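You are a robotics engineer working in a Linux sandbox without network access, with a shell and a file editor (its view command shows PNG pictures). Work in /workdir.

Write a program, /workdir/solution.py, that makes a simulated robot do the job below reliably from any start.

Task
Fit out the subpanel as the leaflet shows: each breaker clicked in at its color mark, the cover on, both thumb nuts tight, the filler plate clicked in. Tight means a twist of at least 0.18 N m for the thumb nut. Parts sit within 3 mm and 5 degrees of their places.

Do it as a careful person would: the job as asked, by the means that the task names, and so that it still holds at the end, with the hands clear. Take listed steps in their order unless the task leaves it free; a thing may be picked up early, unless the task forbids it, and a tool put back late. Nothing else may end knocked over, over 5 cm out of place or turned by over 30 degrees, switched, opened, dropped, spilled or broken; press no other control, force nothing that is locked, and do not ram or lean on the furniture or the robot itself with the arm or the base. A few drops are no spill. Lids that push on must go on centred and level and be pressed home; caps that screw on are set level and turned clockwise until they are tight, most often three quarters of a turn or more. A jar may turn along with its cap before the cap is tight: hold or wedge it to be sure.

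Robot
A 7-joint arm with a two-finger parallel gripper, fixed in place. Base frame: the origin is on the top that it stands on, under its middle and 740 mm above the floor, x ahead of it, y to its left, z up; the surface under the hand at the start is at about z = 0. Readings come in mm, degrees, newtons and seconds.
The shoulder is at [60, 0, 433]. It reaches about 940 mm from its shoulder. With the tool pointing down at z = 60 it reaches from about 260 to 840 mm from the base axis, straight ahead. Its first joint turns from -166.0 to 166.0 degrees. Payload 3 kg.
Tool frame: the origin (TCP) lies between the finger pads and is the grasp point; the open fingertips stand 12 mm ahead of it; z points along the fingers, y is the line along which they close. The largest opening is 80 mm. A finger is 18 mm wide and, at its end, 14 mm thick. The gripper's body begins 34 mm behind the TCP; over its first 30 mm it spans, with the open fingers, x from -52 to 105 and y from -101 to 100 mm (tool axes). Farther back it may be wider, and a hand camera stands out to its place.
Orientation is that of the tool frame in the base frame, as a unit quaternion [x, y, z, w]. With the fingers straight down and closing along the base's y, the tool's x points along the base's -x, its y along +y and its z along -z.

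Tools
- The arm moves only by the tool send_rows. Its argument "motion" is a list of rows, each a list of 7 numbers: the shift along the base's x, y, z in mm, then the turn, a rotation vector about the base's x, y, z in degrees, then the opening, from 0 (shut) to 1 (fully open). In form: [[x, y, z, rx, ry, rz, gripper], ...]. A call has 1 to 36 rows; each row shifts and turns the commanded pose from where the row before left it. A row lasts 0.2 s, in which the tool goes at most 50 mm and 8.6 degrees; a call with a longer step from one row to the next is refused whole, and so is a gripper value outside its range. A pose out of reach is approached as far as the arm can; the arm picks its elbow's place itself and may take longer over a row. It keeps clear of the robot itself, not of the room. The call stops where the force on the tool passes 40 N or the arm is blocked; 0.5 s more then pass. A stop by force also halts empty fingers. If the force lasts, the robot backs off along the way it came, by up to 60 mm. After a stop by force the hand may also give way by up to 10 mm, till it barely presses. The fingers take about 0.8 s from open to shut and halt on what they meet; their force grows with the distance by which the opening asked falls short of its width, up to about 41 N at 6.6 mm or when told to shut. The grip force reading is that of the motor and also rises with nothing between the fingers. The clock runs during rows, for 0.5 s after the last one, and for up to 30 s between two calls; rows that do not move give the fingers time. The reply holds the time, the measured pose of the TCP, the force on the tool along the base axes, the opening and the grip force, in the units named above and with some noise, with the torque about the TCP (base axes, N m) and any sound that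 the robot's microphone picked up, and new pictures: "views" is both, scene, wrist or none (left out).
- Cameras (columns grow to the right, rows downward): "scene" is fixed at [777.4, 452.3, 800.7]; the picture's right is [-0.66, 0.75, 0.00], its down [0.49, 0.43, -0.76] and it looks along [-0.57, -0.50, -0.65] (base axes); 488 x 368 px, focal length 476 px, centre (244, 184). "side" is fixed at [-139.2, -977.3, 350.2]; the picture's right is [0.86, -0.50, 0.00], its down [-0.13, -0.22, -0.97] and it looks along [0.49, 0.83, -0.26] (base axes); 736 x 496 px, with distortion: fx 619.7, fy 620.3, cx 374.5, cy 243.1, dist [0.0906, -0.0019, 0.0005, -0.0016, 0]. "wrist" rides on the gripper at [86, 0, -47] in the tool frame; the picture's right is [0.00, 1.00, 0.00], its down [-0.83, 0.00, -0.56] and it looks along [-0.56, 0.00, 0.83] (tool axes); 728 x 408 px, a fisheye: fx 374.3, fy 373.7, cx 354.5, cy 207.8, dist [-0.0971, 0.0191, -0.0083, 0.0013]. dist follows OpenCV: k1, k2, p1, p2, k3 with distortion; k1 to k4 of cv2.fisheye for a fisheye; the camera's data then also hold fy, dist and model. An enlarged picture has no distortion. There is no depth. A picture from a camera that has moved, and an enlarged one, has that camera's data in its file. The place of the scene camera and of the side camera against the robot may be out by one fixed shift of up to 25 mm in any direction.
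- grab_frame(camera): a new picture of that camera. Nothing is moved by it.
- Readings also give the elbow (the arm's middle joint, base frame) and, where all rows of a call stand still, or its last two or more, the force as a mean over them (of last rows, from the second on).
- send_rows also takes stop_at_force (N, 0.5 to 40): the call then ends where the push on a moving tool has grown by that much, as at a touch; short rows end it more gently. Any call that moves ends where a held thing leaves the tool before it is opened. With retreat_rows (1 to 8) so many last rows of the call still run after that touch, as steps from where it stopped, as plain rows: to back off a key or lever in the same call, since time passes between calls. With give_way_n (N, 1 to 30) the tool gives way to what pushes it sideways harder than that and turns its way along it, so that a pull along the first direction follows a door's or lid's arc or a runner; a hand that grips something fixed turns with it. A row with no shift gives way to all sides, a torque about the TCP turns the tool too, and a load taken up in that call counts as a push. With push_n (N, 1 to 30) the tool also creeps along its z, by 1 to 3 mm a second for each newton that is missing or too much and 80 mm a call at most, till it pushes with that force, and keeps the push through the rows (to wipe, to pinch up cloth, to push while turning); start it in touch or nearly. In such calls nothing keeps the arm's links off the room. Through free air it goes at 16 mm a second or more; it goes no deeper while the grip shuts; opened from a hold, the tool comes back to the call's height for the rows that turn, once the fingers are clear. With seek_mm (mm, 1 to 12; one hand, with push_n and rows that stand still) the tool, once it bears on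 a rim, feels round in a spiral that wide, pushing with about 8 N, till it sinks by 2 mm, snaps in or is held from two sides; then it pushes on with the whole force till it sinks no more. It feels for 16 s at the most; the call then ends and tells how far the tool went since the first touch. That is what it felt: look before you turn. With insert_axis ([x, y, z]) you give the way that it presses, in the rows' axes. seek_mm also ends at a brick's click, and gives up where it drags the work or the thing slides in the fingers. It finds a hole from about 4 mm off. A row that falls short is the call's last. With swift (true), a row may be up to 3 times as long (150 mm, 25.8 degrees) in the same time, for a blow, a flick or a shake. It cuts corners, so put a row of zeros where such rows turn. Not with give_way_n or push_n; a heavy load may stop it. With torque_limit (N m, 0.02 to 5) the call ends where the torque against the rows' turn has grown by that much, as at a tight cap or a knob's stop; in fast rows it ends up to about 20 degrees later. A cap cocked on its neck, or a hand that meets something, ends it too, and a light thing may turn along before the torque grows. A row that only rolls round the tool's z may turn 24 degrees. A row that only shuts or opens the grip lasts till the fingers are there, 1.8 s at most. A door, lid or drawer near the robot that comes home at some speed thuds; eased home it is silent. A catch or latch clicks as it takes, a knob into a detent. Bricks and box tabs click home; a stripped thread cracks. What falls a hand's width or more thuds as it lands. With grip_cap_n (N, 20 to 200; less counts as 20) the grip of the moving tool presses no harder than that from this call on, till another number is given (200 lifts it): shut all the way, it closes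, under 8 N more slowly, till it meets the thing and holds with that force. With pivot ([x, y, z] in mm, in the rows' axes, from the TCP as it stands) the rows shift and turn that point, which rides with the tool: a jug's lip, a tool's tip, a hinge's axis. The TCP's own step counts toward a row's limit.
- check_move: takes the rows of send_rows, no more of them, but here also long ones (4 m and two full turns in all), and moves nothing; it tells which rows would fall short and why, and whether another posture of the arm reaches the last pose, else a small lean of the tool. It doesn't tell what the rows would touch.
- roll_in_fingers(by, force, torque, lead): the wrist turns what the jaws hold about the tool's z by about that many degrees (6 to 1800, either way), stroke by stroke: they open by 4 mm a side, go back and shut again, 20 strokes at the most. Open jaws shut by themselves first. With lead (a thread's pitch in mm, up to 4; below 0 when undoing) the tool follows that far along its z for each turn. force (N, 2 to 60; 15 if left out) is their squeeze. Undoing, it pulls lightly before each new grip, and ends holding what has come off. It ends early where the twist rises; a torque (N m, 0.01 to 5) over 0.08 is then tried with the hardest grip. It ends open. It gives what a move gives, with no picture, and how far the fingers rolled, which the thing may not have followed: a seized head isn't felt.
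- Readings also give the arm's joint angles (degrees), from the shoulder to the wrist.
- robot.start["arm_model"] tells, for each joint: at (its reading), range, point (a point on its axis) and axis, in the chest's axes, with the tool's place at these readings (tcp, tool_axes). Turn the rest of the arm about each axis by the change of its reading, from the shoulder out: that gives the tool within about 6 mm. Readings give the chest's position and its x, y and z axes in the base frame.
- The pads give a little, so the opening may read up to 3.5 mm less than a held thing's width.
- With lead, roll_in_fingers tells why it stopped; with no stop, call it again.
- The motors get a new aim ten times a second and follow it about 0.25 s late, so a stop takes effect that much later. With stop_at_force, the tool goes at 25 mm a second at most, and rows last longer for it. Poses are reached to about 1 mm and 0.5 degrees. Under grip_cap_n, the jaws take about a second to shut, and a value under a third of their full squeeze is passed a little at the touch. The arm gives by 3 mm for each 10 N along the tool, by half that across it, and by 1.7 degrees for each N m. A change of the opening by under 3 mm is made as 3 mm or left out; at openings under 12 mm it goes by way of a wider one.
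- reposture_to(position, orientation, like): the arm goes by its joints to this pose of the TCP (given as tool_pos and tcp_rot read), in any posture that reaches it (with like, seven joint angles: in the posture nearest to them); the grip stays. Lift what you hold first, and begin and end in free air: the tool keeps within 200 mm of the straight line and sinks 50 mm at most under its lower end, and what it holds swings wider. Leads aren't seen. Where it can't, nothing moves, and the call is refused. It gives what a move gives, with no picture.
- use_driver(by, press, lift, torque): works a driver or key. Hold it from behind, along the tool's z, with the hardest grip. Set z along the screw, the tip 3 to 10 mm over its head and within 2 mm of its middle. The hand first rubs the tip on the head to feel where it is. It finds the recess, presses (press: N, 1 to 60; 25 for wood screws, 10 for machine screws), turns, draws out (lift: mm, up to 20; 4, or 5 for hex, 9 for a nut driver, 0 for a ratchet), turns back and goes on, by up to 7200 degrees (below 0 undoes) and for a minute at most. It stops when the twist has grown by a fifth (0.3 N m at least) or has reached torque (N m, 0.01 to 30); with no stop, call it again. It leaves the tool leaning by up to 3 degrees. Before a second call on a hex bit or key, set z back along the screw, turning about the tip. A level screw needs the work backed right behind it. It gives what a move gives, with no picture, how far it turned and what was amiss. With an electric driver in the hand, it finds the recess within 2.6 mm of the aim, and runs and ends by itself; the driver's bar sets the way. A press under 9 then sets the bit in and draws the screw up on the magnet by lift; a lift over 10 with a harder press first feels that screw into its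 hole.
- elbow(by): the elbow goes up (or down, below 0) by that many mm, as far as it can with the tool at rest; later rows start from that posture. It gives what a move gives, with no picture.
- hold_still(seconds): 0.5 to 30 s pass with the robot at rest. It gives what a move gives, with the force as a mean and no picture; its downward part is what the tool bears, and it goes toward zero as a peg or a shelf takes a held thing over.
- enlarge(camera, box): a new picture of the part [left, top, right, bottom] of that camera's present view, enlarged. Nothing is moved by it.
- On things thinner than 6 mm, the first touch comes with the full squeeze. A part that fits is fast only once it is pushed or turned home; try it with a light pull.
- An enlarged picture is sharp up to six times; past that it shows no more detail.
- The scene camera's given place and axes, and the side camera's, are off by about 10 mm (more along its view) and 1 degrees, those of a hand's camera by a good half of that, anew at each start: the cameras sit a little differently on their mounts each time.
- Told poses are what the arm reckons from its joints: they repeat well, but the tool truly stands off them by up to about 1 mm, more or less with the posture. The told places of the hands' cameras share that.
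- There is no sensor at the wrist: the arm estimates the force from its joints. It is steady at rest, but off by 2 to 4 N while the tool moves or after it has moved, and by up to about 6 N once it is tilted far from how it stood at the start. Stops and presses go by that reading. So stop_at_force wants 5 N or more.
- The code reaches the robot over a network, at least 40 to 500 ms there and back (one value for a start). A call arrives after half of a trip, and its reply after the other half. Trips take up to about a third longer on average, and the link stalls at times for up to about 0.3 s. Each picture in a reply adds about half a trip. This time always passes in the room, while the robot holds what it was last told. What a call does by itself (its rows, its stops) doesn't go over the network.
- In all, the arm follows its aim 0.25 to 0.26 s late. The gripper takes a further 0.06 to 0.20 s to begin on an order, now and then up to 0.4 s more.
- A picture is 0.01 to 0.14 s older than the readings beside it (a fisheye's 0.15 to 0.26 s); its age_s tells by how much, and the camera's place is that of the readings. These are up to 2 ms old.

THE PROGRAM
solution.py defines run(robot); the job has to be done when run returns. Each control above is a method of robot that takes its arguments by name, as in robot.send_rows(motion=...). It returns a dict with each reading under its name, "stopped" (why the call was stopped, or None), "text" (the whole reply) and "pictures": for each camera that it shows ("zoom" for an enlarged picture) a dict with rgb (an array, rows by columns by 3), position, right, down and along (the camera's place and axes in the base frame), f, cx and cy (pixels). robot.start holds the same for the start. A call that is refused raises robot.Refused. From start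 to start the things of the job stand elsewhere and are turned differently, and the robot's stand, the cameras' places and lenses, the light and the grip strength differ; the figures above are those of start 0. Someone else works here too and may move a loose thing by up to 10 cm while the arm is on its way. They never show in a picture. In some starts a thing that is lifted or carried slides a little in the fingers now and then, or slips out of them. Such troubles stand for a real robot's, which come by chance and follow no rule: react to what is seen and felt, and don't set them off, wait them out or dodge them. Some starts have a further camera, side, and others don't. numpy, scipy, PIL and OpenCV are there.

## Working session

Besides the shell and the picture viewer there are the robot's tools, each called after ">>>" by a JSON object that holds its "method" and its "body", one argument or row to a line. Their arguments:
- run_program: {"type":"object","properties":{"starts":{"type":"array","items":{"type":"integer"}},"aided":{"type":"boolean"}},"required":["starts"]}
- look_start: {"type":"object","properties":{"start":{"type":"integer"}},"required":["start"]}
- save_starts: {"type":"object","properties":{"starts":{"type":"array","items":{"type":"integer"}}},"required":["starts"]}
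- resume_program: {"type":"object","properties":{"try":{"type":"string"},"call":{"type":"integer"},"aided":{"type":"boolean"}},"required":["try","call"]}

Start 0 reads:
clock: 0.0
tool_pos: [200.1, -442.0, 303.9]
tcp_rot: [0.0, 1.0, 0.0, 0.0]
force: [0.0, 0.0, 0.0]
moment: [0.0, 0.0, 0.0]
finger_gap: 80.0
grasp_force: 0.1
joint angles: [-71.7, -2.9, -0.7, 143.1, -0.1, 39.8, -72.3]
elbow: [80.0, -62.9, 753.0]
chest position: [-0.0, -0.1, 432.8]
chest axes: [[1.0, -0.0002, 0.0], [0.0002, 1.0, 0.0], [0.0, 0.0, 1.0]]
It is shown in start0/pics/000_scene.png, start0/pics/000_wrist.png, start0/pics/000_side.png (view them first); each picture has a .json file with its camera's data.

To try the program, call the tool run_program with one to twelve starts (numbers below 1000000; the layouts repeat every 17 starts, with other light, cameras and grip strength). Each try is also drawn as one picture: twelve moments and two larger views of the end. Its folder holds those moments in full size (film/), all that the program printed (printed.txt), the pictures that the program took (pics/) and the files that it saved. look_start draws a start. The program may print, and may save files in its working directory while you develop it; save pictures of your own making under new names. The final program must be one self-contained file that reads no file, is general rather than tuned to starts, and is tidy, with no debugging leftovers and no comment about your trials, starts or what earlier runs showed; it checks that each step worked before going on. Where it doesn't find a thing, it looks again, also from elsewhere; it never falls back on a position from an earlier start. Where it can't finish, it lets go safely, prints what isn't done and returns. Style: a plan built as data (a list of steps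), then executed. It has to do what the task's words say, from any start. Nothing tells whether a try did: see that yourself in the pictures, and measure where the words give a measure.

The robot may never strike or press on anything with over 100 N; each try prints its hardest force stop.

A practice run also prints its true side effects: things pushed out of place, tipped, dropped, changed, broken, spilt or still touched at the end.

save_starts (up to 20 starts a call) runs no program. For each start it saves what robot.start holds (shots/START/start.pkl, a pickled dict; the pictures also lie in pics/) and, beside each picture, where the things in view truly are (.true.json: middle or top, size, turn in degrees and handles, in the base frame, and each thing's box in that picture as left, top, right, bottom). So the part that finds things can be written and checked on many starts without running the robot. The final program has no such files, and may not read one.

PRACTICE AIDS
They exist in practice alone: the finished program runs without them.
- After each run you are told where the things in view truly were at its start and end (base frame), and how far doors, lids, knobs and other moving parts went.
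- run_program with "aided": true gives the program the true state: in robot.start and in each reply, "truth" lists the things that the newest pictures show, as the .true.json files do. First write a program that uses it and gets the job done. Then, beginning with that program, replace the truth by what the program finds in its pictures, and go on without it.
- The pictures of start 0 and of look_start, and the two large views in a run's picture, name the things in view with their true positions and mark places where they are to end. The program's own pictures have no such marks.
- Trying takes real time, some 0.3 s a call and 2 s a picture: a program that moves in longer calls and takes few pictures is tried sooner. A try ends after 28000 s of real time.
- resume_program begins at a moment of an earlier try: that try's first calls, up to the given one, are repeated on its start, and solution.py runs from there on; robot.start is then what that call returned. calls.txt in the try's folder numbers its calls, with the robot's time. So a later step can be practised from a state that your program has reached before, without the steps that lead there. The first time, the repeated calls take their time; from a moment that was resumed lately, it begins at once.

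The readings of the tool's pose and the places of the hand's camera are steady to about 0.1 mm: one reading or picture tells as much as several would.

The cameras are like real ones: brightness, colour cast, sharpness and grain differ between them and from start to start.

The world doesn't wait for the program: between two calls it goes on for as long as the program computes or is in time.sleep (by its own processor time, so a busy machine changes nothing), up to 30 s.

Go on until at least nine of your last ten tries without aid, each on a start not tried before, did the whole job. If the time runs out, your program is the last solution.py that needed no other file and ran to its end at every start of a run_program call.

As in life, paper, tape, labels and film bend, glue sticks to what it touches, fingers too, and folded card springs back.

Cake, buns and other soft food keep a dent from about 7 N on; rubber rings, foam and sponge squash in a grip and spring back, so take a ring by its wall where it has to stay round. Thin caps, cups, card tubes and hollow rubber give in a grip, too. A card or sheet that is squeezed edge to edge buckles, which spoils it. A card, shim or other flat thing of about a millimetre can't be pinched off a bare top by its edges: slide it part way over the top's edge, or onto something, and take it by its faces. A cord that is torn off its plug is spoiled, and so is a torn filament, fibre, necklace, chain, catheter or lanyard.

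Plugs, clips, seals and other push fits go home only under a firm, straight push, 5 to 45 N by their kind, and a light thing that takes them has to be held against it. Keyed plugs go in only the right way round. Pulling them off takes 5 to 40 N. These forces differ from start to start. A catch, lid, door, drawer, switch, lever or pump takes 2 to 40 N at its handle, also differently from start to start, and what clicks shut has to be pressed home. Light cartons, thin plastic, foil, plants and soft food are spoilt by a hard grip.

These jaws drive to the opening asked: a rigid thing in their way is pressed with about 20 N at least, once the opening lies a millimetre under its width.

```bash
cd /workdir; ls -laR . | head -50; cat start0/pics/*.json; nproc; python3 -c "import numpy, scipy, cv2, PIL; print(numpy.__version__, scipy.__version__, cv2.__version__, PIL.__version__)"; python3 --version
```

```text
.:
total 16
drwxr-xr-x  4 agent agent 4096 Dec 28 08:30 .
drwxr-xr-x 22 root  root  4096 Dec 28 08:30 ..
drwxr-xr-x  2 agent agent 4096 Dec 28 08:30 pics
drwxr-xr-x  3 agent agent 4096 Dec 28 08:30 start0

./pics:
total 8
drwxr-xr-x 2 agent agent 4096 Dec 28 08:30 .
drwxr-xr-x 4 agent agent 4096 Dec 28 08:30 ..

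./start0:
total 12
drwxr-xr-x 3 agent agent 4096 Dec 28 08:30 .
drwxr-xr-x 4 agent agent 4096 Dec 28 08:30 ..
drwxr-xr-x 2 agent agent 4096 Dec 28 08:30 pics

./start0/pics:
total 1304
drwxr-xr-x 2 agent agent   4096 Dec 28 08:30 .
drwxr-xr-x 3 agent agent   4096 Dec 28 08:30 ..
-rw-r--r-- 1 agent agent    193 Jan  1  1970 000_scene.json
-rw-r--r-- 1 agent agent 311300 Jan  1  1970 000_scene.png
-rw-r--r-- 1 agent agent    275 Jan  1  1970 000_side.json
-rw-r--r-- 1 agent agent 519300 Jan  1  1970 000_side.png
-rw-r--r-- 1 agent agent    270 Jan  1  1970 000_wrist.json
-rw-r--r-- 1 agent agent 476803 Jan  1  1970 000_wrist.png
{"position": [777.4, 452.3, 800.7], "right": [-0.662, 0.7495, 0.0], "down": [0.4906, 0.4334, -0.756], "along": [-0.5666, -0.5004, -0.6546], "f": 475.8, "cx": 244.0, "cy": 184.0, "age_s": 0.115}{"position": [-139.2, -977.3, 350.2], "right": [0.8633, -0.5047, 0.0], "down": [-0.1308, -0.2237, -0.9658], "along": [0.4875, 0.8338, -0.2591], "f": 619.7, "cx": 374.5, "cy": 243.1, "fy": 620.3, "dist": [0.0906, -0.0019, 0.0005, -0.0016, 0], "model": "radial", "age_s": 0.06}{"position": [114.0, -442.2, 351.4], "right": [-0.0011, 1.0, 0.0005], "down": [0.8273, 0.0006, 0.5619], "along": [0.5619, 0.0011, -0.8273], "f": 374.3, "cx": 354.5, "cy": 207.8, "fy": 373.7, "dist": [-0.0971, 0.0191, -0.0083, 0.0013], "model": "fisheye", "age_s": 0.233}2
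2.3.5 1.16.1 4.12.0 12.3.0
Python 3.13.15
```

View /workdir/start0/pics/000_scene.png

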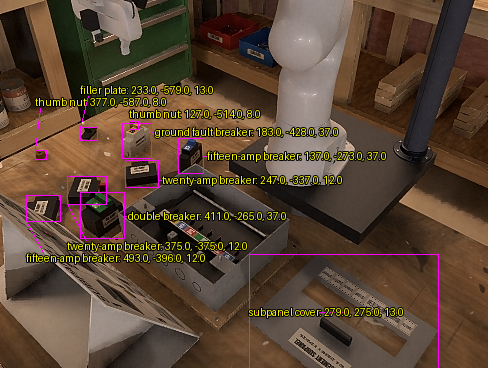

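View /workdir/start0/pics/000_wrist.png

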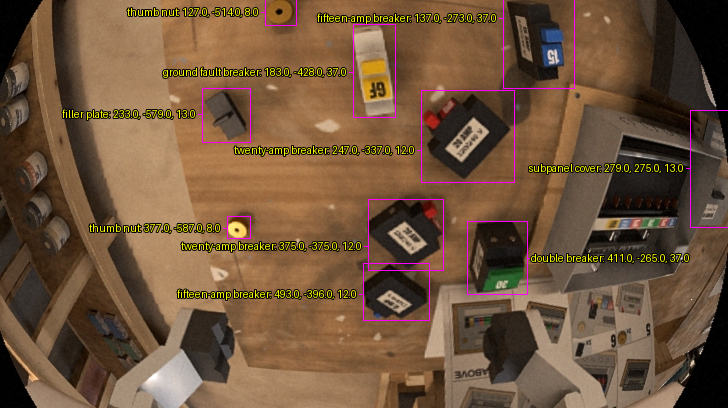

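View /workdir/start0/pics/000_side.png

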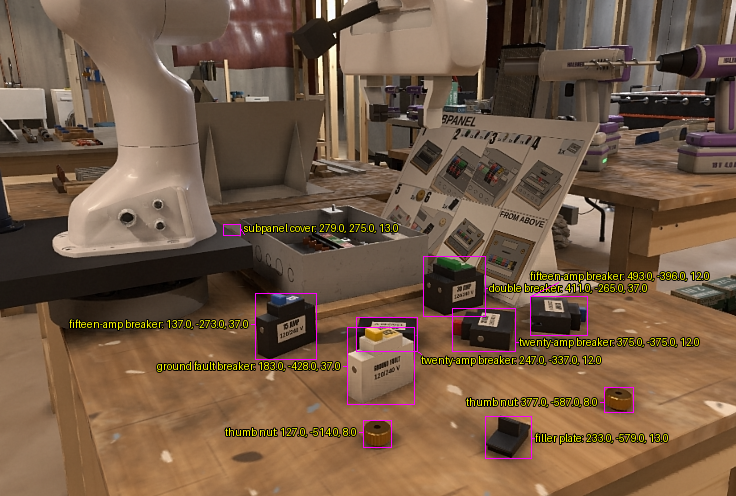

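>>> {"method": "save_starts", "body": {
  "starts": [0,1,2,3,4,5,6,7,8,9,10,11,12,13,14,15,16]
}}

```text
shots/0: start.pkl, pics/000_scene.true.json, pics/000_wrist.true.json, pics/000_side.true.json
shots/1: start.pkl, pics/000_scene.true.json, pics/000_wrist.true.json, pics/000_side.true.json
shots/2: start.pkl, pics/000_scene.true.json, pics/000_wrist.true.json, pics/000_side.true.json
shots/3: start.pkl, pics/000_scene.true.json, pics/000_wrist.true.json, pics/000_side.true.json
shots/4: start.pkl, pics/000_scene.true.json, pics/000_wrist.true.json, pics/000_side.true.json
shots/5: start.pkl, pics/000_scene.true.json, pics/000_wrist.true.json, pics/000_side.true.json
shots/6: start.pkl, pics/000_scene.true.json, pics/000_wrist.true.json, pics/000_side.true.json
shots/7: start.pkl, pics/000_scene.true.json, pics/000_wrist.true.json, pics/000_side.true.json
shots/8: start.pkl, pics/000_scene.true.json, pics/000_wrist.true.json, pics/000_side.true.json
shots/9: start.pkl, pics/000_scene.true.json, pics/000_wrist.true.json, pics/000_side.true.json
shots/10: start.pkl, pics/000_scene.true.json, pics/000_wrist.true.json, pics/000_side.true.json
shots/11: start.pkl, pics/000_scene.true.json, pics/000_wrist.true.json, pics/000_side.true.json
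shots/12: start.pkl, pics/000_scene.true.json, pics/000_wrist.true.json, pics/000_side.true.json
shots/13: start.pkl, pics/000_scene.true.json, pics/000_wrist.true.json, pics/000_side.true.json
shots/14: start.pkl, pics/000_scene.true.json, pics/000_wrist.true.json, pics/000_side.true.json
shots/15: start.pkl, pics/000_scene.true.json, pics/000_wrist.true.json, pics/000_side.true.json
shots/16: start.pkl, pics/000_scene.true.json, pics/000_wrist.true.json, pics/000_side.true.json
```

```bash
cd /workdir; ls -R shots/0; for f in shots/0/pics/*.true.json; do echo $f; cat $f; echo; done; python3 -c "
import pickle
d=pickle.load(open('shots/0/start.pkl','rb'))
for k,v in d.items():
    if k=='pictures':
        for c,p in v.items():
            print(c,{a:(b.shape if hasattr(b,'shape') and a=='rgb' else b) for a,b in p.items()})
    else: print(k,':',v)
"
```

```text
shots/0:
pics
start.pkl

shots/0/pics:
000_scene.json
000_scene.png
000_scene.true.json
000_side.json
000_side.png
000_side.true.json
000_wrist.json
000_wrist.png
000_wrist.true.json
shots/0/pics/000_scene.true.json
{"time_s": 0.0, "things": [{"name": "subpanel cover", "centre": [279.0, 275.0, 13.0], "size": [270.0, 220.0, 25.0], "yaw": -91.0, "tilt": 0, "foot_top_z": [0.0, 25.0], "box": [249, 254, 438, 368]}, {"name": "fifteen-amp breaker", "centre": [137.0, -273.0, 37.0], "size": [25.0, 76.0, 74.0], "yaw": -75.0, "tilt": 0, "foot_top_z": [0.0, 74.0], "box": [178, 138, 203, 173]}, {"name": "twenty-amp breaker", "centre": [247.0, -337.0, 12.0], "size": [25.0, 76.0, 76.0], "yaw": -93.0, "tilt": 90, "foot_top_z": [0.0, 25.0], "box": [125, 160, 158, 187]}, {"name": "double breaker", "centre": [411.0, -265.0, 37.0], "size": [50.0, 76.0, 74.0], "yaw": -87.0, "tilt": 0, "foot_top_z": [0.0, 74.0], "box": [80, 192, 124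, 238]}, {"name": "twenty-amp breaker", "centre": [375.0, -375.0, 12.0], "size": [25.0, 76.0, 76.0], "yaw": 164.0, "tilt": 90, "foot_top_z": [0.0, 25.0], "box": [67, 176, 106, 204]}, {"name": "fifteen-amp breaker", "centre": [493.0, -396.0, 12.0], "size": [25.0, 76.0, 74.0], "yaw": -10.0, "tilt": 90, "foot_top_z": [0.0, 25.0], "box": [26, 195, 60, 221]}, {"name": "ground fault breaker", "centre": [183.0, -428.0, 37.0], "size": [25.0, 76.0, 74.0], "yaw": -80.0, "tilt": 0, "foot_top_z": [0.0, 74.0], "box": [122, 123, 151, 158]}, {"name": "thumb nut", "centre": [127.0, -514.0, 8.0], "size": [26.0, 26.0, 16.0], "yaw": 18.0, "tilt": 0, "foot_top_z": [0.0, 16.0], "box": [129, 121, 138, 129]}, {"name": "thumb nut", "centre": [377.0, -587.0, 8.0], "size": [26.0, 26.0, 16.0], "yaw": 95.0, "tilt": 0, "foot_top_z": [0.0, 16.0], "box": [35, 150, 46, 159]}, {"name": "filler plate", "centre": [233.0, -579.0, 13.0], "size": [24.0, 52.0, 25.0], "yaw": 115.0, "tilt": 0, "foot_top_z": [0.0, 25.0], "box": [80, 127, 97, 140]}]}
shots/0/pics/000_side.true.json
{"time_s": 0.0, "things": [{"name": "subpanel cover", "centre": [279.0, 275.0, 13.0], "size": [270.0, 220.0, 25.0], "yaw": -91.0, "tilt": 0, "foot_top_z": [0.0, 25.0], "box": [223, 224, 240, 235]}, {"name": "fifteen-amp breaker", "centre": [137.0, -273.0, 37.0], "size": [25.0, 76.0, 74.0], "yaw": -75.0, "tilt": 0, "foot_top_z": [0.0, 74.0], "box": [255, 293, 316, 359]}, {"name": "twenty-amp breaker", "centre": [247.0, -337.0, 12.0], "size": [25.0, 76.0, 76.0], "yaw": -93.0, "tilt": 90, "foot_top_z": [0.0, 25.0], "box": [356, 317, 417, 351]}, {"name": "double breaker", "centre": [411.0, -265.0, 37.0], "size": [50.0, 76.0, 74.0], "yaw": -87.0, "tilt": 0, "foot_top_z": [0.0, 74.0], "box": [423, 256, 485, 316]}, {"name": "twenty-amp breaker",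 "centre": [375.0, -375.0, 12.0], "size": [25.0, 76.0, 76.0], "yaw": 164.0, "tilt": 90, "foot_top_z": [0.0, 25.0], "box": [452, 308, 515, 351]}, {"name": "fifteen-amp breaker", "centre": [493.0, -396.0, 12.0], "size": [25.0, 76.0, 74.0], "yaw": -10.0, "tilt": 90, "foot_top_z": [0.0, 25.0], "box": [530, 296, 587, 335]}, {"name": "ground fault breaker", "centre": [183.0, -428.0, 37.0], "size": [25.0, 76.0, 74.0], "yaw": -80.0, "tilt": 0, "foot_top_z": [0.0, 74.0], "box": [347, 327, 414, 404]}, {"name": "thumb nut", "centre": [127.0, -514.0, 8.0], "size": [26.0, 26.0, 16.0], "yaw": 18.0, "tilt": 0, "foot_top_z": [0.0, 16.0], "box": [363, 420, 391, 447]}, {"name": "thumb nut", "centre": [377.0, -587.0, 8.0], "size": [26.0, 26.0, 16.0], "yaw": 95.0, "tilt": 0, "foot_top_z": [0.0, 16.0], "box": [604, 387, 633, 412]}, {"name": "filler plate", "centre": [233.0, -579.0, 13.0], "size": [24.0, 52.0, 25.0], "yaw": 115.0, "tilt": 0, "foot_top_z": [0.0, 25.0], "box": [485, 416, 531, 458]}]}
shots/0/pics/000_wrist.true.json
{"time_s": 0.0, "things": [{"name": "subpanel cover", "centre": [279.0, 275.0, 13.0], "size": [270.0, 220.0, 25.0], "yaw": -91.0, "tilt": 0, "foot_top_z": [0.0, 25.0], "box": [690, 110, 733, 227]}, {"name": "fifteen-amp breaker", "centre": [137.0, -273.0, 37.0], "size": [25.0, 76.0, 74.0], "yaw": -75.0, "tilt": 0, "foot_top_z": [0.0, 74.0], "box": [503, -7, 574, 88]}, {"name": "twenty-amp breaker", "centre": [247.0, -337.0, 12.0], "size": [25.0, 76.0, 76.0], "yaw": -93.0, "tilt": 90, "foot_top_z": [0.0, 25.0], "box": [421, 90, 514, 182]}, {"name": "double breaker", "centre": [411.0, -265.0, 37.0], "size": [50.0, 76.0, 74.0], "yaw": -87.0, "tilt": 0, "foot_top_z": [0.0, 74.0], "box": [467, 221, 527, 294]}, {"name": "twenty-amp breaker", "centre": [375.0, -375.0, 12.0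], "size": [25.0, 76.0, 76.0], "yaw": 164.0, "tilt": 90, "foot_top_z": [0.0, 25.0], "box": [368, 199, 443, 270]}, {"name": "fifteen-amp breaker", "centre": [493.0, -396.0, 12.0], "size": [25.0, 76.0, 74.0], "yaw": -10.0, "tilt": 90, "foot_top_z": [0.0, 25.0], "box": [363, 263, 429, 320]}, {"name": "ground fault breaker", "centre": [183.0, -428.0, 37.0], "size": [25.0, 76.0, 74.0], "yaw": -80.0, "tilt": 0, "foot_top_z": [0.0, 74.0], "box": [353, 24, 395, 117]}, {"name": "thumb nut", "centre": [127.0, -514.0, 8.0], "size": [26.0, 26.0, 16.0], "yaw": 18.0, "tilt": 0, "foot_top_z": [0.0, 16.0], "box": [265, -3, 296, 25]}, {"name": "thumb nut", "centre": [377.0, -587.0, 8.0], "size": [26.0, 26.0, 16.0], "yaw": 95.0, "tilt": 0, "foot_top_z": [0.0, 16.0], "box": [227, 216, 250, 238]}, {"name": "filler plate", "centre": [233.0, -579.0, 13.0], "size": [24.0, 52.0, 25.0], "yaw": 115.0, "tilt": 0, "foot_top_z": [0.0, 25.0], "box": [202, 88, 250, 142]}]}
stopped : None
text : clock: 0.0
tool_pos: [200.1, -442.0, 303.9]
tcp_rot: [0.0, 1.0, 0.0, 0.0]
force: [0.0, 0.0, 0.0]
moment: [0.0, 0.0, 0.0]
finger_gap: 80.0
grasp_force: 0.1
joint angles: [-71.7, -2.9, -0.7, 143.1, -0.1, 39.8, -72.3]
elbow: [80.0, -62.9, 753.0]
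chest position: [-0.0, -0.1, 432.8]
chest axes: [[1.0, -0.0002, 0.0], [0.0002, 1.0, 0.0], [0.0, 0.0, 1.0]]
clock : 0.0
tool_pos : [200.1, -442.0, 303.9]
tcp_rot : [0.0, 1.0, 0.0, 0.0]
force : [0.0, 0.0, 0.0]
moment : [0.0, 0.0, 0.0]
finger_gap : 80.0
grasp_force : 0.1
joint angles : [-71.7, -2.9, -0.7, 143.1, -0.1, 39.8, -72.3]
elbow : [80.0, -62.9, 753.0]
chest position : [-0.0, -0.1, 432.8]
chest axes : [[1.0, -0.0002, 0.0], [0.0002, 1.0, 0.0], [0.0, 0.0, 1.0]]
scene {'position': array([777.4, 452.3, 800.7]), 'right': array([-0.662 ,  0.7495,  0.    ]), 'down': array([ 0.4906,  0.4334, -0.756 ]), 'along': array([-0.5666, -0.5004, -0.6546]), 'f': 475.8, 'cx': 244.0, 'cy': 184.0, 'age_s': 0.115, 'rgb': (368, 488, 3)}
wrist {'position': array([ 114. , -442.2,  351.4]), 'right': array([-1.1e-03,  1.0e+00,  5.0e-04]), 'down': array([8.273e-01, 6.000e-04, 5.619e-01]), 'along': array([ 0.5619,  0.0011, -0.8273]), 'f': 374.3, 'cx': 354.5, 'cy': 207.8, 'fy': 373.7, 'dist': array([-0.0971,  0.0191, -0.0083,  0.0013]), 'model': 'fisheye', 'age_s': 0.233, 'rgb': (408, 728, 3)}
side {'position': array([-139.2, -977.3,  350.2]), 'right': array([ 0.8633, -0.5047,  0.    ]), 'down': array([-0.1308, -0.2237, -0.9658]), 'along': array([ 0.4875,  0.8338, -0.2591]), 'f': 619.7, 'cx': 374.5, 'cy': 243.1, 'fy': 620.3, 'dist': array([ 0.0906, -0.0019,  0.0005, -0.0016,  0.    ]), 'model': 'radial', 'age_s': 0.06, 'rgb': (496, 736, 3)}
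arm_model : {'at': [-71.7, -2.93, -0.72, 143.09, -0.05, 39.84, -72.35], 'range': [[-164.0, 164.0], [-99.0, 99.0], [-164.0, 164.0], [6.0, 174.0], [-164.0, 164.0], [-33.0, 179.0], [-209.0, 119.0]], 'point': [[60.0, 0.0, 0.0], [60.0, 0.0, 0.0], [54.9, 15.3, 315.6], [79.8, -63.2, 319.8], [173.4, -358.1, 77.9], [173.4, -358.1, 77.9], [200.1, -442.0, -29.1]], 'axis': [[0.0, 0.0, 1.0], [0.9494, 0.314, 0.0], [-0.0161, 0.0486, 0.9987], [0.9533, 0.3021, 0.0006], [0.194, -0.6107, -0.7678], [0.9531, 0.3028, 0.0], [0.0001, 0.0, -1.0]], 'slides': [False, False, False, False, False, False, False], 'tcp': [200.1, -442.0, -129.1], 'tool_axes': [[-1.0, 0.0005, -0.0001], [0.0005, 1.0, 0.0], [0.0001, 0.0, -1.0]]}
```

```bash
cd /workdir; mkdir -p v; cat > mont.py <<'E'
import sys, cv2, numpy as np
def mont(files, out, cols=3, w=None):
    ims=[cv2.imread(f) if isinstance(f,str) else f for f in files]
    if w: ims=[cv2.resize(i,(w,int(i.shape[0]*w/i.shape[1])),interpolation=cv2.INTER_AREA if i.shape[1]>w else cv2.INTER_CUBIC) for i in ims]
    H=max(i.shape[0] for i in ims);W=max(i.shape[1] for i in ims)
    rows=(len(ims)+cols-1)//cols
    M=np.zeros((rows*H,cols*W,3),np.uint8)
    for k,i in enumerate(ims):
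        M[(k//cols)*H:(k//cols)*H+i.shape[0],(k%cols)*W:(k%cols)*W+i.shape[1]]=i
    cv2.imwrite(out,M)
if __name__=='__main__':
    mont(sys.argv[4:],sys.argv[1],int(sys.argv[2]),int(sys.argv[3]) or None)
E
python3 mont.py v/a.png 3 0 shots/{0,1,2,3,4,5,6,7,8}/pics/000_scene.png;python3 mont.py v/b.png 3 0 shots/{9,10,11,12,13,14,15,16}/pics/000_scene.png
python3 - <<'E'
import json,pickle
for s in range(17):
    d=pickle.load(open(f'shots/{s}/start.pkl','rb'))
    print(s,d['tool_pos'],d['tcp_rot'],d['chest position'],d['pictures']['scene']['position'], d['pictures']['wrist']['rgb'].shape, round(d['pictures']['wrist']['f']))
    T={}
    for c in ['scene','side','wrist']:
        for t in json.load(open(f'shots/{s}/pics/000_{c}.true.json'))['things']:
            T[(t['name'],tuple(t['centre']))]=t
    print('   ','; '.join(f"{k[0][:7]} {[int(x) for x in k[1]]} y{t['yaw']:.0f} t{t['tilt']}" for k,t in sorted(T.items())))
E
```

```text
0 [200.1, -442.0, 303.9] [0.0, 1.0, 0.0, 0.0] [-0.0, -0.1, 432.8] [777.4 452.3 800.7] (408, 728, 3) 374
    double  [411, -265, 37] y-87 t0; fifteen [137, -273, 37] y-75 t0; fifteen [493, -396, 12] y-10 t90; filler  [233, -579, 13] y115 t0; ground  [183, -428, 37] y-80 t0; subpane [279, 275, 13] y-91 t0; thumb n [127, -514, 8] y18 t0; thumb n [377, -587, 8] y95 t0; twenty- [247, -337, 12] y-93 t90; twenty- [375, -375, 12] y164 t90
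1 [143.5, -505.9, 295.7] [0.001, 1.0, 0.001, 0.0] [-0.1, 0.0, 433.1] [ 629.7  716.7 1145.5] (408, 728, 3) 374
    double  [365, -408, 37] y-74 t0; fifteen [135, -310, 12] y42 t90; fifteen [445, -521, 12] y120 t90; filler  [485, -641, 13] y49 t0; ground  [209, -580, 12] y-105 t90; subpane [318, 210, 13] y-110 t0; thumb n [183, -699, 8] y-165 t0; thumb n [320, -706, 8] y-166 t0; twenty- [217, -433, 12] y-45 t90; twenty- [328, -502, 38] y-86 t0
2 [85.8, -537.9, 312.6] [0.0, 1.0, 0.0, 0.0] [-0.1, -0.0, 433.1] [ -640.  -1378.7  1269.4] (408, 728, 3) 374
    double  [395, -497, 25] y166 t90; fifteen [261, -518, 12] y-61 t90; fifteen [421, -693, 12] y111 t90; filler  [498, -720, 13] y169 t0; ground  [257, -663, 12] y28 t90; subpane [271, 45, 13] y-92 t0; thumb n [179, -720, 8] y160 t0; thumb n [353, -774, 8] y3 t0; twenty- [142, -547, 38] y-65 t0; twenty- [400, -591, 12] y122 t90
3 [324.3, -317.6, 327.9] [0.0, 1.0, 0.0, 0.0] [-0.1, 0.1, 433.0] [-277.  -845.   829.9] (408, 728, 3) 374
    double  [336, -364, 25] y56 t90; fifteen [175, -340, 12] y118 t90; fifteen [472, -460, 37] y-96 t0; filler  [485, -535, 13] y92 t0; ground  [86, -526, 12] y-54 t90; subpane [289, 187, 13] y-120 t0; subpane [593, -154, 133] y-94 t0; thumb n [119, -624, 8] y94 t0; thumb n [395, -686, 8] y152 t0; twenty- [228, -498, 12] y-116 t90; twenty- [369, -495, 38] y-118 t0
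4 [451.5, 68.9, 301.9] [0.0, 1.0, 0.0, 0.0] [0.1, -0.0, 432.9] [ -387.2 -1117.   1232.3] (408, 728, 3) 374Traceback (most recent call last):
  File "<stdin>", line 9, in <module>
  File "<stdin>", line 9, in <genexpr>
KeyError: 'yaw'
```

View /workdir/v/a.png

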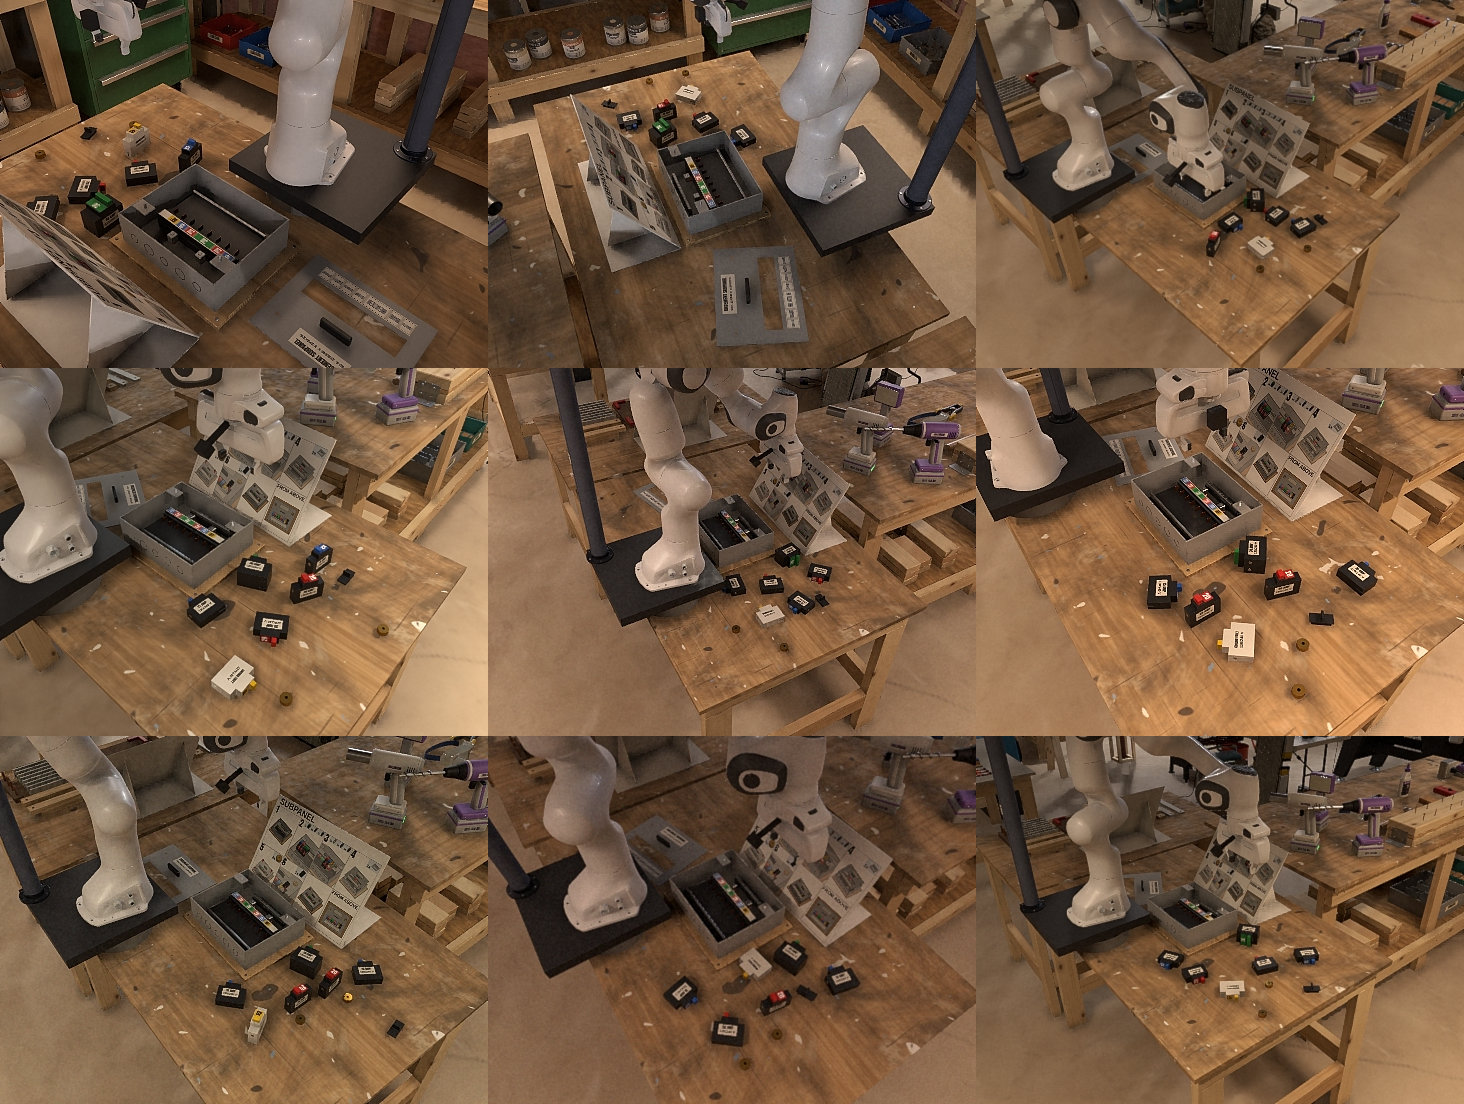

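View /workdir/v/b.png

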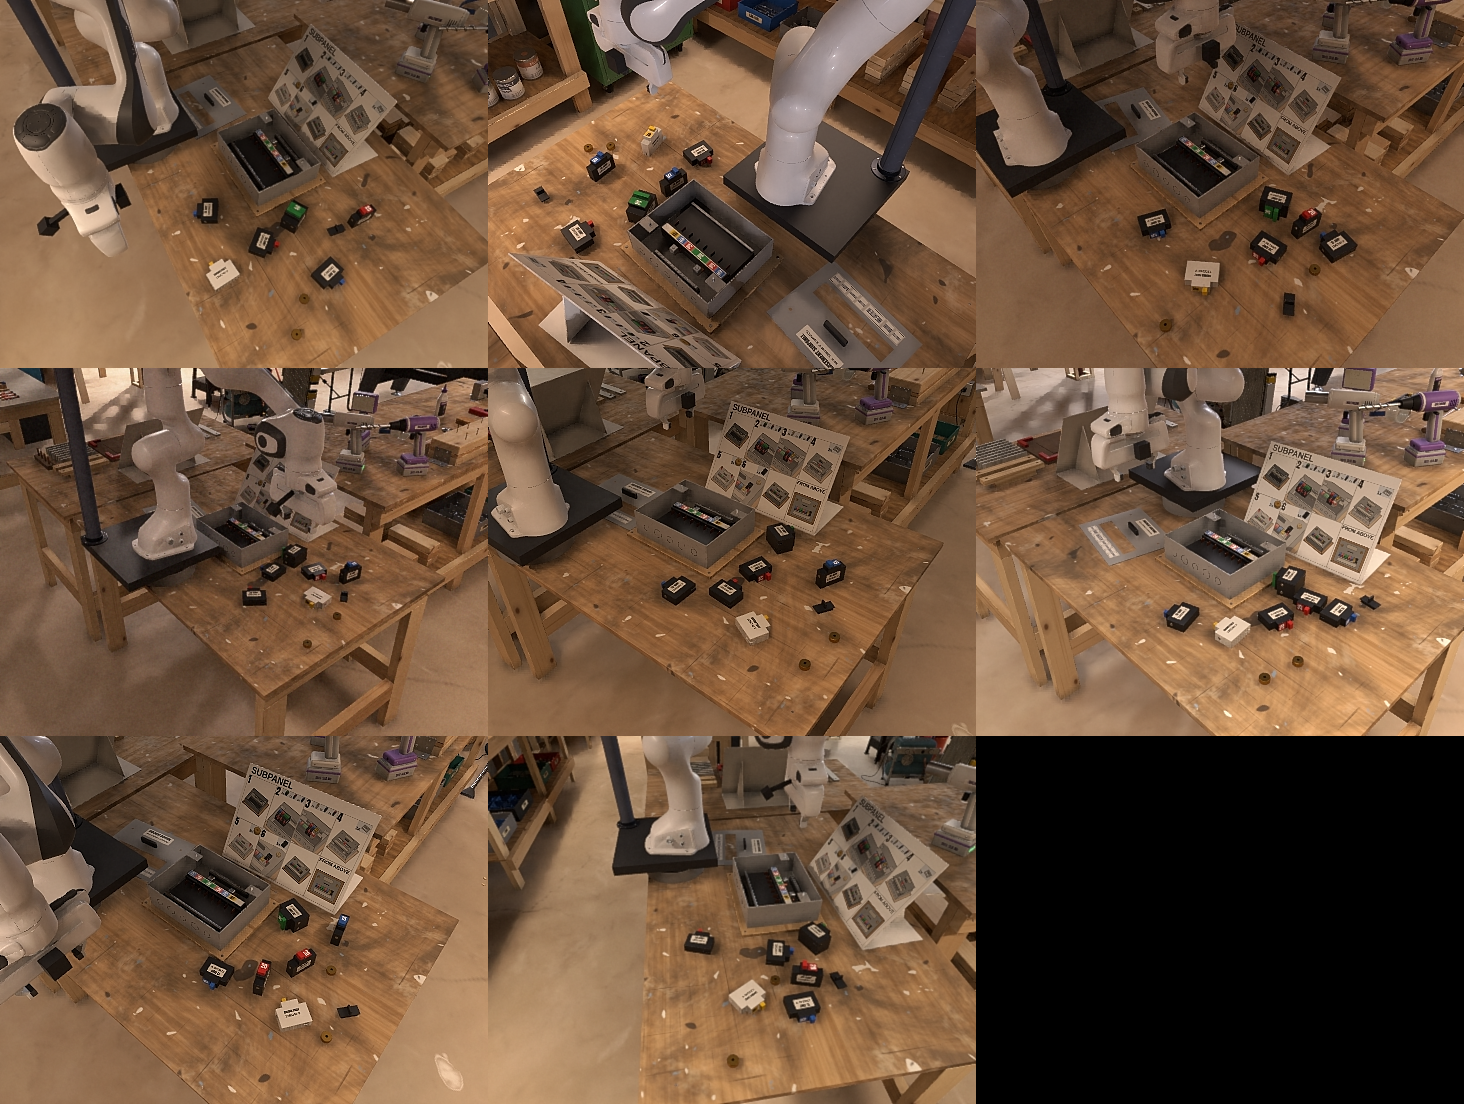

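```bash
cd /workdir; python3 - <<'E'
import json,pickle
for s in range(17):
    d=pickle.load(open(f'shots/{s}/start.pkl','rb'))
    print(s,d['tool_pos'],d['tcp_rot'],d['joint angles'],d['pictures']['scene']['position'], list(d['pictures']), round(d['pictures']['wrist']['f']))
    T={}
    for c in ['scene','side','wrist']:
        for t in json.load(open(f'shots/{s}/pics/000_{c}.true.json'))['things']:
            if 'yaw' not in t: print('   !!',t); continue
            T[(t['name'],tuple(t['centre']))]=t
    print('   ','; '.join(f"{k[0][:7] if k[0][:3]!='sub' else k[0]} {[int(x) for x in k[1]]} y{t['yaw']:.0f} t{t['tilt']}" for k,t in sorted(T.items())))
E
```

```text
0 [200.1, -442.0, 303.9] [0.0, 1.0, 0.0, 0.0] [-71.7, -2.9, -0.7, 143.1, -0.1, 39.8, -72.3] [777.4 452.3 800.7] ['scene', 'wrist', 'side'] 374
    double  [411, -265, 37] y-87 t0; fifteen [137, -273, 37] y-75 t0; fifteen [493, -396, 12] y-10 t90; filler  [233, -579, 13] y115 t0; ground  [183, -428, 37] y-80 t0; subpanel cover [279, 275, 13] y-91 t0; thumb n [127, -514, 8] y18 t0; thumb n [377, -587, 8] y95 t0; twenty- [247, -337, 12] y-93 t90; twenty- [375, -375, 12] y164 t90
1 [143.5, -505.9, 295.7] [0.001, 1.0, 0.001, 0.0] [-79.0, 5.4, -1.6, 133.9, 0.3, 40.8, -80.7] [ 629.7  716.7 1145.5] ['scene', 'wrist', 'side'] 374
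    double  [365, -408, 37] y-74 t0; fifteen [135, -310, 12] y42 t90; fifteen [445, -521, 12] y120 t90; filler  [485, -641, 13] y49 t0; ground  [209, -580, 12] y-105 t90; subpanel cover [318, 210, 13] y-110 t0; thumb n [183, -699, 8] y-165 t0; thumb n [320, -706, 8] y-166 t0; twenty- [217, -433, 12] y-45 t90; twenty- [328, -502, 38] y-86 t0
2 [85.8, -537.9, 312.6] [0.0, 1.0, 0.0, 0.0] [-86.6, 7.4, -0.6, 128.1, 0.1, 44.5, -87.3] [ -640.  -1378.7  1269.4] ['scene', 'wrist', 'side'] 374
    double  [395, -497, 25] y166 t90; fifteen [261, -518, 12] y-61 t90; fifteen [421, -693, 12] y111 t90; filler  [498, -720, 13] y169 t0; ground  [257, -663, 12] y28 t90; subpanel cover [271, 45, 13] y-92 t0; thumb n [179, -720, 8] y160 t0; thumb n [353, -774, 8] y3 t0; twenty- [142, -547, 38] y-65 t0; twenty- [400, -591, 12] y122 t90
3 [324.3, -317.6, 327.9] [0.0, 1.0, 0.0, 0.0] [-49.0, -14.1, -1.2, 151.1, -0.4, 43.0, -49.9] [-277.  -845.   829.9] ['scene', 'wrist', 'side'] 374
    double  [336, -364, 25] y56 t90; fifteen [175, -340, 12] y118 t90; fifteen [472, -460, 37] y-96 t0; filler  [485, -535, 13] y92 t0; ground  [86, -526, 12] y-54 t90; subpanel cover [289, 187, 13] y-120 t0; subpanel leaflet [593, -154, 133] y-94 t0; thumb n [119, -624, 8] y94 t0; thumb n [395, -686, 8] y152 t0; twenty- [228, -498, 12] y-116 t90; twenty- [369, -495, 38] y-118 t0
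4 [451.5, 68.9, 301.9] [0.0, 1.0, 0.0, 0.0] [7.3, -13.4, 2.8, 155.2, 1.1, 38.3, 9.2] [ -387.2 -1117.   1232.3] ['scene', 'wrist', 'side'] 374
   !! {'name': 'cordless heat gun trigger', 'centre': [885.0, 176.0, 302.0], 'moves': 'slides', 'axis': [0.5, -0.87, 0.0], 'now': -0.0, 'shut_open': [0.0, 8.0], 'box': [368, 59, 374, 66]}
   !! {'name': 'cordless heat gun trigger', 'centre': [885.0, 176.0, 302.0], 'moves': 'slides', 'axis': [0.5, -0.87, 0.0], 'now': -0.0, 'shut_open': [0.0, 8.0], 'box': [585, 29, 595, 45]}
   !! {'name': 'cordless heat gun trigger', 'centre': [885.0, 176.0, 302.0], 'moves': 'slides', 'axis': [0.5, -0.87, 0.0], 'now': -0.0, 'shut_open': [0.0, 8.0]}
    double  [442, -59, 25] y-51 t90; fifteen [199, -81, 12] y-159 t90; fifteen [350, -257, 12] y-130 t90; filler  [430, -274, 13] y179 t0; ground  [239, -247, 12] y120 t90; subpanel cover [235, 509, 13] y-77 t0; subpanel leaflet [608, 147, 133] y-91 t0; thumb n [120, -252, 8] y161 t0; thumb n [215, -380, 8] y157 t0; twenty- [320, -132, 12] y102 t90; twenty- [490, -173, 12] y-105 t90
5 [414.0, 303.3, 284.8] [-0.001, 1.0, 0.0, 0.0] [40.3, -0.2, 0.3, 143.3, 0.0, 36.9, 40.5] [1060.7 -103.9  783.9] ['scene', 'wrist', 'side'] 374
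    double  [549, 335, 25] y-98 t90; fifteen [521, 117, 12] y90 t90; fifteen [737, 512, 12] y125 t90; filler  [771, 356, 13] y140 t0; ground  [713, 171, 12] y-97 t90; subpanel cover [7, 339, 13] y-15 t0; subpanel leaflet [296, 608, 133] y-1 t0; thumb n [796, 279, 8] y23 t0; thumb n [864, 205, 8] y165 t0; twenty- [617, 155, 38] y-1 t0; twenty- [665, 335, 38] y-19 t0
6 [420.2, -120.7, 355.5] [0.001, 1.0, 0.0, 0.0] [-14.0, -23.5, -4.7, 155.0, -2.5, 48.5, -16.6] [ -333.4 -1081.4  1147.4] ['scene', 'wrist', 'side'] 374
    double  [357, -470, 25] y53 t90; fifteen [125, -424, 12] y76 t90; fifteen [467, -592, 12] y89 t90; filler  [393, -765, 13] y-77 t0; ground  [112, -551, 37] y-58 t0; subpanel cover [243, 105, 13] y-89 t0; subpanel leaflet [554, -268, 133] y-85 t0; thumb n [217, -597, 8] y-164 t0; thumb n [362, -623, 8] y133 t0; twenty- [248, -552, 38] y-89 t0; twenty- [351, -567, 38] y-79 t0
7 [411.4, -257.4, 304.1] [0.0, 1.0, 0.0, 0.0] [-34.0, -7.3, -2.2, 148.2, -0.5, 39.1, -35.9] [ -35.1 -736.5  928.6] ['scene', 'wrist', 'side'] 374
    double  [373, -390, 25] y49 t90; fifteen [69, -326, 12] y-44 t90; fifteen [442, -506, 12] y110 t90; filler  [343, -491, 13] y-156 t0; ground  [265, -352, 12] y47 t90; subpanel cover [257, 203, 13] y-76 t0; subpanel leaflet [561, -195, 133] y-87 t0; thumb n [107, -553, 8] y-147 t0; thumb n [212, -537, 8] y104 t0; twenty- [120, -462, 12] y82 t90; twenty- [252, -475, 38] y-98 t0
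8 [302.6, -437.7, 374.7] [0.0, 1.0, 0.0, 0.0] [-60.5, -4.1, -0.4, 132.2, 0.0, 51.9, -61.0] [ -570.4 -1497.7  1065.3] ['scene', 'wrist', 'side'] 374
    double  [405, -362, 25] y-109 t90; fifteen [112, -300, 12] y-118 t90; fifteen [498, -567, 12] y-86 t90; filler  [394, -689, 13] y54 t0; ground  [183, -551, 12] y-92 t90; subpanel cover [279, 216, 13] y-119 t0; thumb n [194, -681, 8] y88 t0; thumb n [299, -593, 8] y-81 t0; twenty- [139, -419, 12] y-73 t90; twenty- [353, -506, 12] y105 t90
9 [-166.1, -455.9, 307.2] [-0.001, 1.0, 0.0, 0.0] [-115.3, 3.6, -1.1, 134.3, 0.1, 42.1, -116.5] [ -78.3 -877.6  938.5] ['scene', 'wrist', 'side'] 374
    double  [273, -523, 37] y-62 t0; fifteen [55, -369, 12] y-175 t90; fifteen [263, -717, 12] y-46 t90; filler  [364, -613, 13] y-100 t0; ground  [8, -562, 12] y127 t90; subpanel cover [247, 59, 13] y-84 t0; thumb n [101, -795, 8] y116 t0; thumb n [167, -732, 8] y86 t0; twenty- [157, -551, 12] y-19 t90; twenty- [448, -620, 38] y-91 t0
10 [245.4, -283.0, 387.7] [0.001, 1.0, 0.0, 0.001] [-55.4, -35.3, -1.4, 159.0, -0.9, 56.3, -55.9] [651.8 383.9 987. ] ['scene', 'wrist', 'side'] 374
    double  [328, -253, 37] y-67 t0; fifteen [213, -256, 37] y-97 t0; fifteen [315, -449, 37] y-86 t0; filler  [481, -504, 13] y-7 t0; ground  [150, -420, 37] y-73 t0; subpanel cover [226, 315, 13] y-99 t0; thumb n [240, -508, 8] y126 t0; thumb n [291, -551, 8] y64 t0; twenty- [83, -283, 12] y112 t90; twenty- [482, -312, 12] y-154 t90
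11 [361.3, 324.0, 340.0] [-0.001, 1.0, 0.0, 0.0] [45.1, -10.5, 2.0, 145.3, 0.5, 45.2, 46.7] [ 980.3 -189.2  853.9] ['scene', 'wrist', 'side'] 374
    double  [593, 368, 25] y-30 t90; fifteen [425, 103, 12] y11 t90; fifteen [769, 394, 12] y-160 t90; filler  [795, 192, 13] y-143 t0; ground  [618, 91, 12] y-15 t90; subpanel cover [-7, 314, 13] y-13 t0; subpanel leaflet [330, 601, 133] y-3 t0; thumb n [649, -37, 8] y148 t0; thumb n [781, 300, 8] y33 t0; twenty- [667, 254, 12] y-49 t90; twenty- [688, 381, 38] y-8 t0
12 [127.6, -510.4, 374.7] [0.0, 1.0, 0.0, 0.0] [-81.3, -1.8, -1.2, 129.5, -0.1, 52.3, -82.4] [ -701.7 -1289.1  1039.4] ['scene', 'wrist', 'side'] 374
    double  [385, -246, 25] y-131 t90; fifteen [273, -258, 12] y133 t90; fifteen [457, -452, 37] y-99 t0; filler  [366, -508, 13] y127 t0; ground  [277, -464, 12] y-140 t90; subpanel cover [239, 274, 13] y-99 t0; thumb n [116, -591, 8] y-11 t0; thumb n [273, -562, 8] y108 t0; twenty- [138, -326, 12] y85 t90; twenty- [384, -365, 12] y-71 t90
13 [234.3, 388.3, 309.8] [-0.002, 1.0, -0.001, 0.001] [65.0, -9.7, 0.9, 149.8, 0.0, 40.0, 65.6] [1167.1 -559.6  922.4] ['scene', 'wrist', 'side'] 374
    double  [579, 432, 25] y92 t90; fifteen [468, 92, 12] y-149 t90; fifteen [767, 372, 37] y-25 t0; filler  [804, 273, 13] y-32 t0; ground  [711, 112, 12] y97 t90; subpanel cover [42, 307, 13] y2 t0; subpanel leaflet [421, 612, 133] y1 t0; thumb n [862, 87, 8] y128 t0; thumb n [875, 198, 8] y-171 t0; twenty- [585, 170, 12] y117 t90; twenty- [599, 278, 12] y13 t90
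14 [238.7, -387.4, 329.9] [0.0, 1.0, 0.0, 0.0] [-65.0, -12.0, -0.2, 148.6, -0.1, 43.4, -65.1] [ 1211.6 -1039.7   863.4] ['scene', 'wrist', 'side'] 374
    double  [546, -143, 25] y-132 t90; fifteen [439, -433, 12] y-129 t90; fifteen [719, -141, 12] y38 t90; filler  [741, -38, 13] y-95 t0; ground  [564, -380, 12] y-140 t90; subpanel cover [12, -299, 13] y-12 t0; thumb n [726, -431, 8] y-86 t0; thumb n [745, -339, 8] y138 t0; twenty- [623, -264, 12] y19 t90; twenty- [634, -162, 12] y-44 t90
15 [441.6, -201.2, 327.2] [-0.002, 1.0, 0.0, 0.0] [19.0, -15.8, -47.6, 147.5, -16.7, 44.6, -15.5] [ 885.6 -263.2  904.6] ['scene', 'wrist', 'side'] 374
    double  [568, 358, 25] y-78 t90; fifteen [521, 86, 12] y-45 t90; fifteen [701, 407, 37] y13 t0; filler  [839, 217, 13] y139 t0; ground  [734, 125, 12] y176 t90; subpanel cover [16, 302, 13] y7 t0; thumb n [747, 288, 8] y103 t0; thumb n [831, 126, 8] y96 t0; twenty- [624, 151, 38] y19 t0; twenty- [677, 249, 38] y-18 t0
16 [363.1, -243.3, 292.7] [0.0, 1.0, 0.0, 0.0] [-38.7, -13.6, -0.1, 157.1, 0.0, 36.5, -38.8] [   44.1 -1085.5   714.8] ['scene', 'wrist', 'side'] 374
    double  [388, -462, 25] y57 t90; fifteen [272, -495, 12] y16 t90; fifteen [281, -677, 12] y-54 t90; filler  [398, -606, 13] y-173 t0; ground  [161, -632, 12] y-27 t90; subpanel cover [256, 104, 13] y-98 t0; subpanel leaflet [591, -297, 133] y-87 t0; thumb n [96, -775, 8] y138 t0; thumb n [237, -583, 8] y53 t0; twenty- [60, -414, 12] y102 t90; twenty- [314, -594, 38] y-107 t0
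```

>>> {"method": "look_start", "body": {
  "start": 14
}}

```text
clock: 0.0
tool_pos: [238.7, -387.4, 329.9]
tcp_rot: [0.0, 1.0, 0.0, 0.0]
force: [0.0, 0.0, 0.0]
moment: [0.0, 0.0, 0.0]
finger_gap: 80.0
grasp_force: 0.0
joint angles: [-65.0, -12.0, -0.2, 148.6, -0.1, 43.4, -65.1]
elbow: [66.1, -14.1, 758.8]
chest position: [0.1, -0.1, 433.1]
chest axes: [[1.0, 0.0, 0.0], [0.0, 1.0, 0.0], [0.0, 0.0, 1.0]]
pictures: runs/002_start14/pics/000_scene.png, runs/002_start14/pics/000_wrist.png, runs/002_start14/pics/000_side.png
```

View /workdir/runs/002_start14/pics/000_side.png

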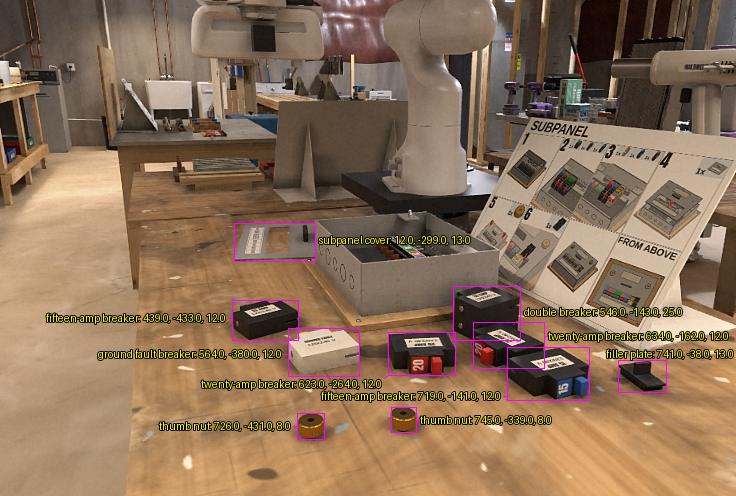

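```bash
cd /workdir; python3 mont.py v/a.png 3 620 shots/{0,1,2,3,4,5,6,7,8}/pics/000_side.png;python3 mont.py v/b.png 3 620 shots/{9,10,11,12,13,14,15,16}/pics/000_side.png; python3 mont.py v/c.png 3 620 shots/{0,1,2,3,4,5,6,7,8,9,10,11,12,13,14,15,16}/pics/000_wrist.png
```

```text
(no output)
```

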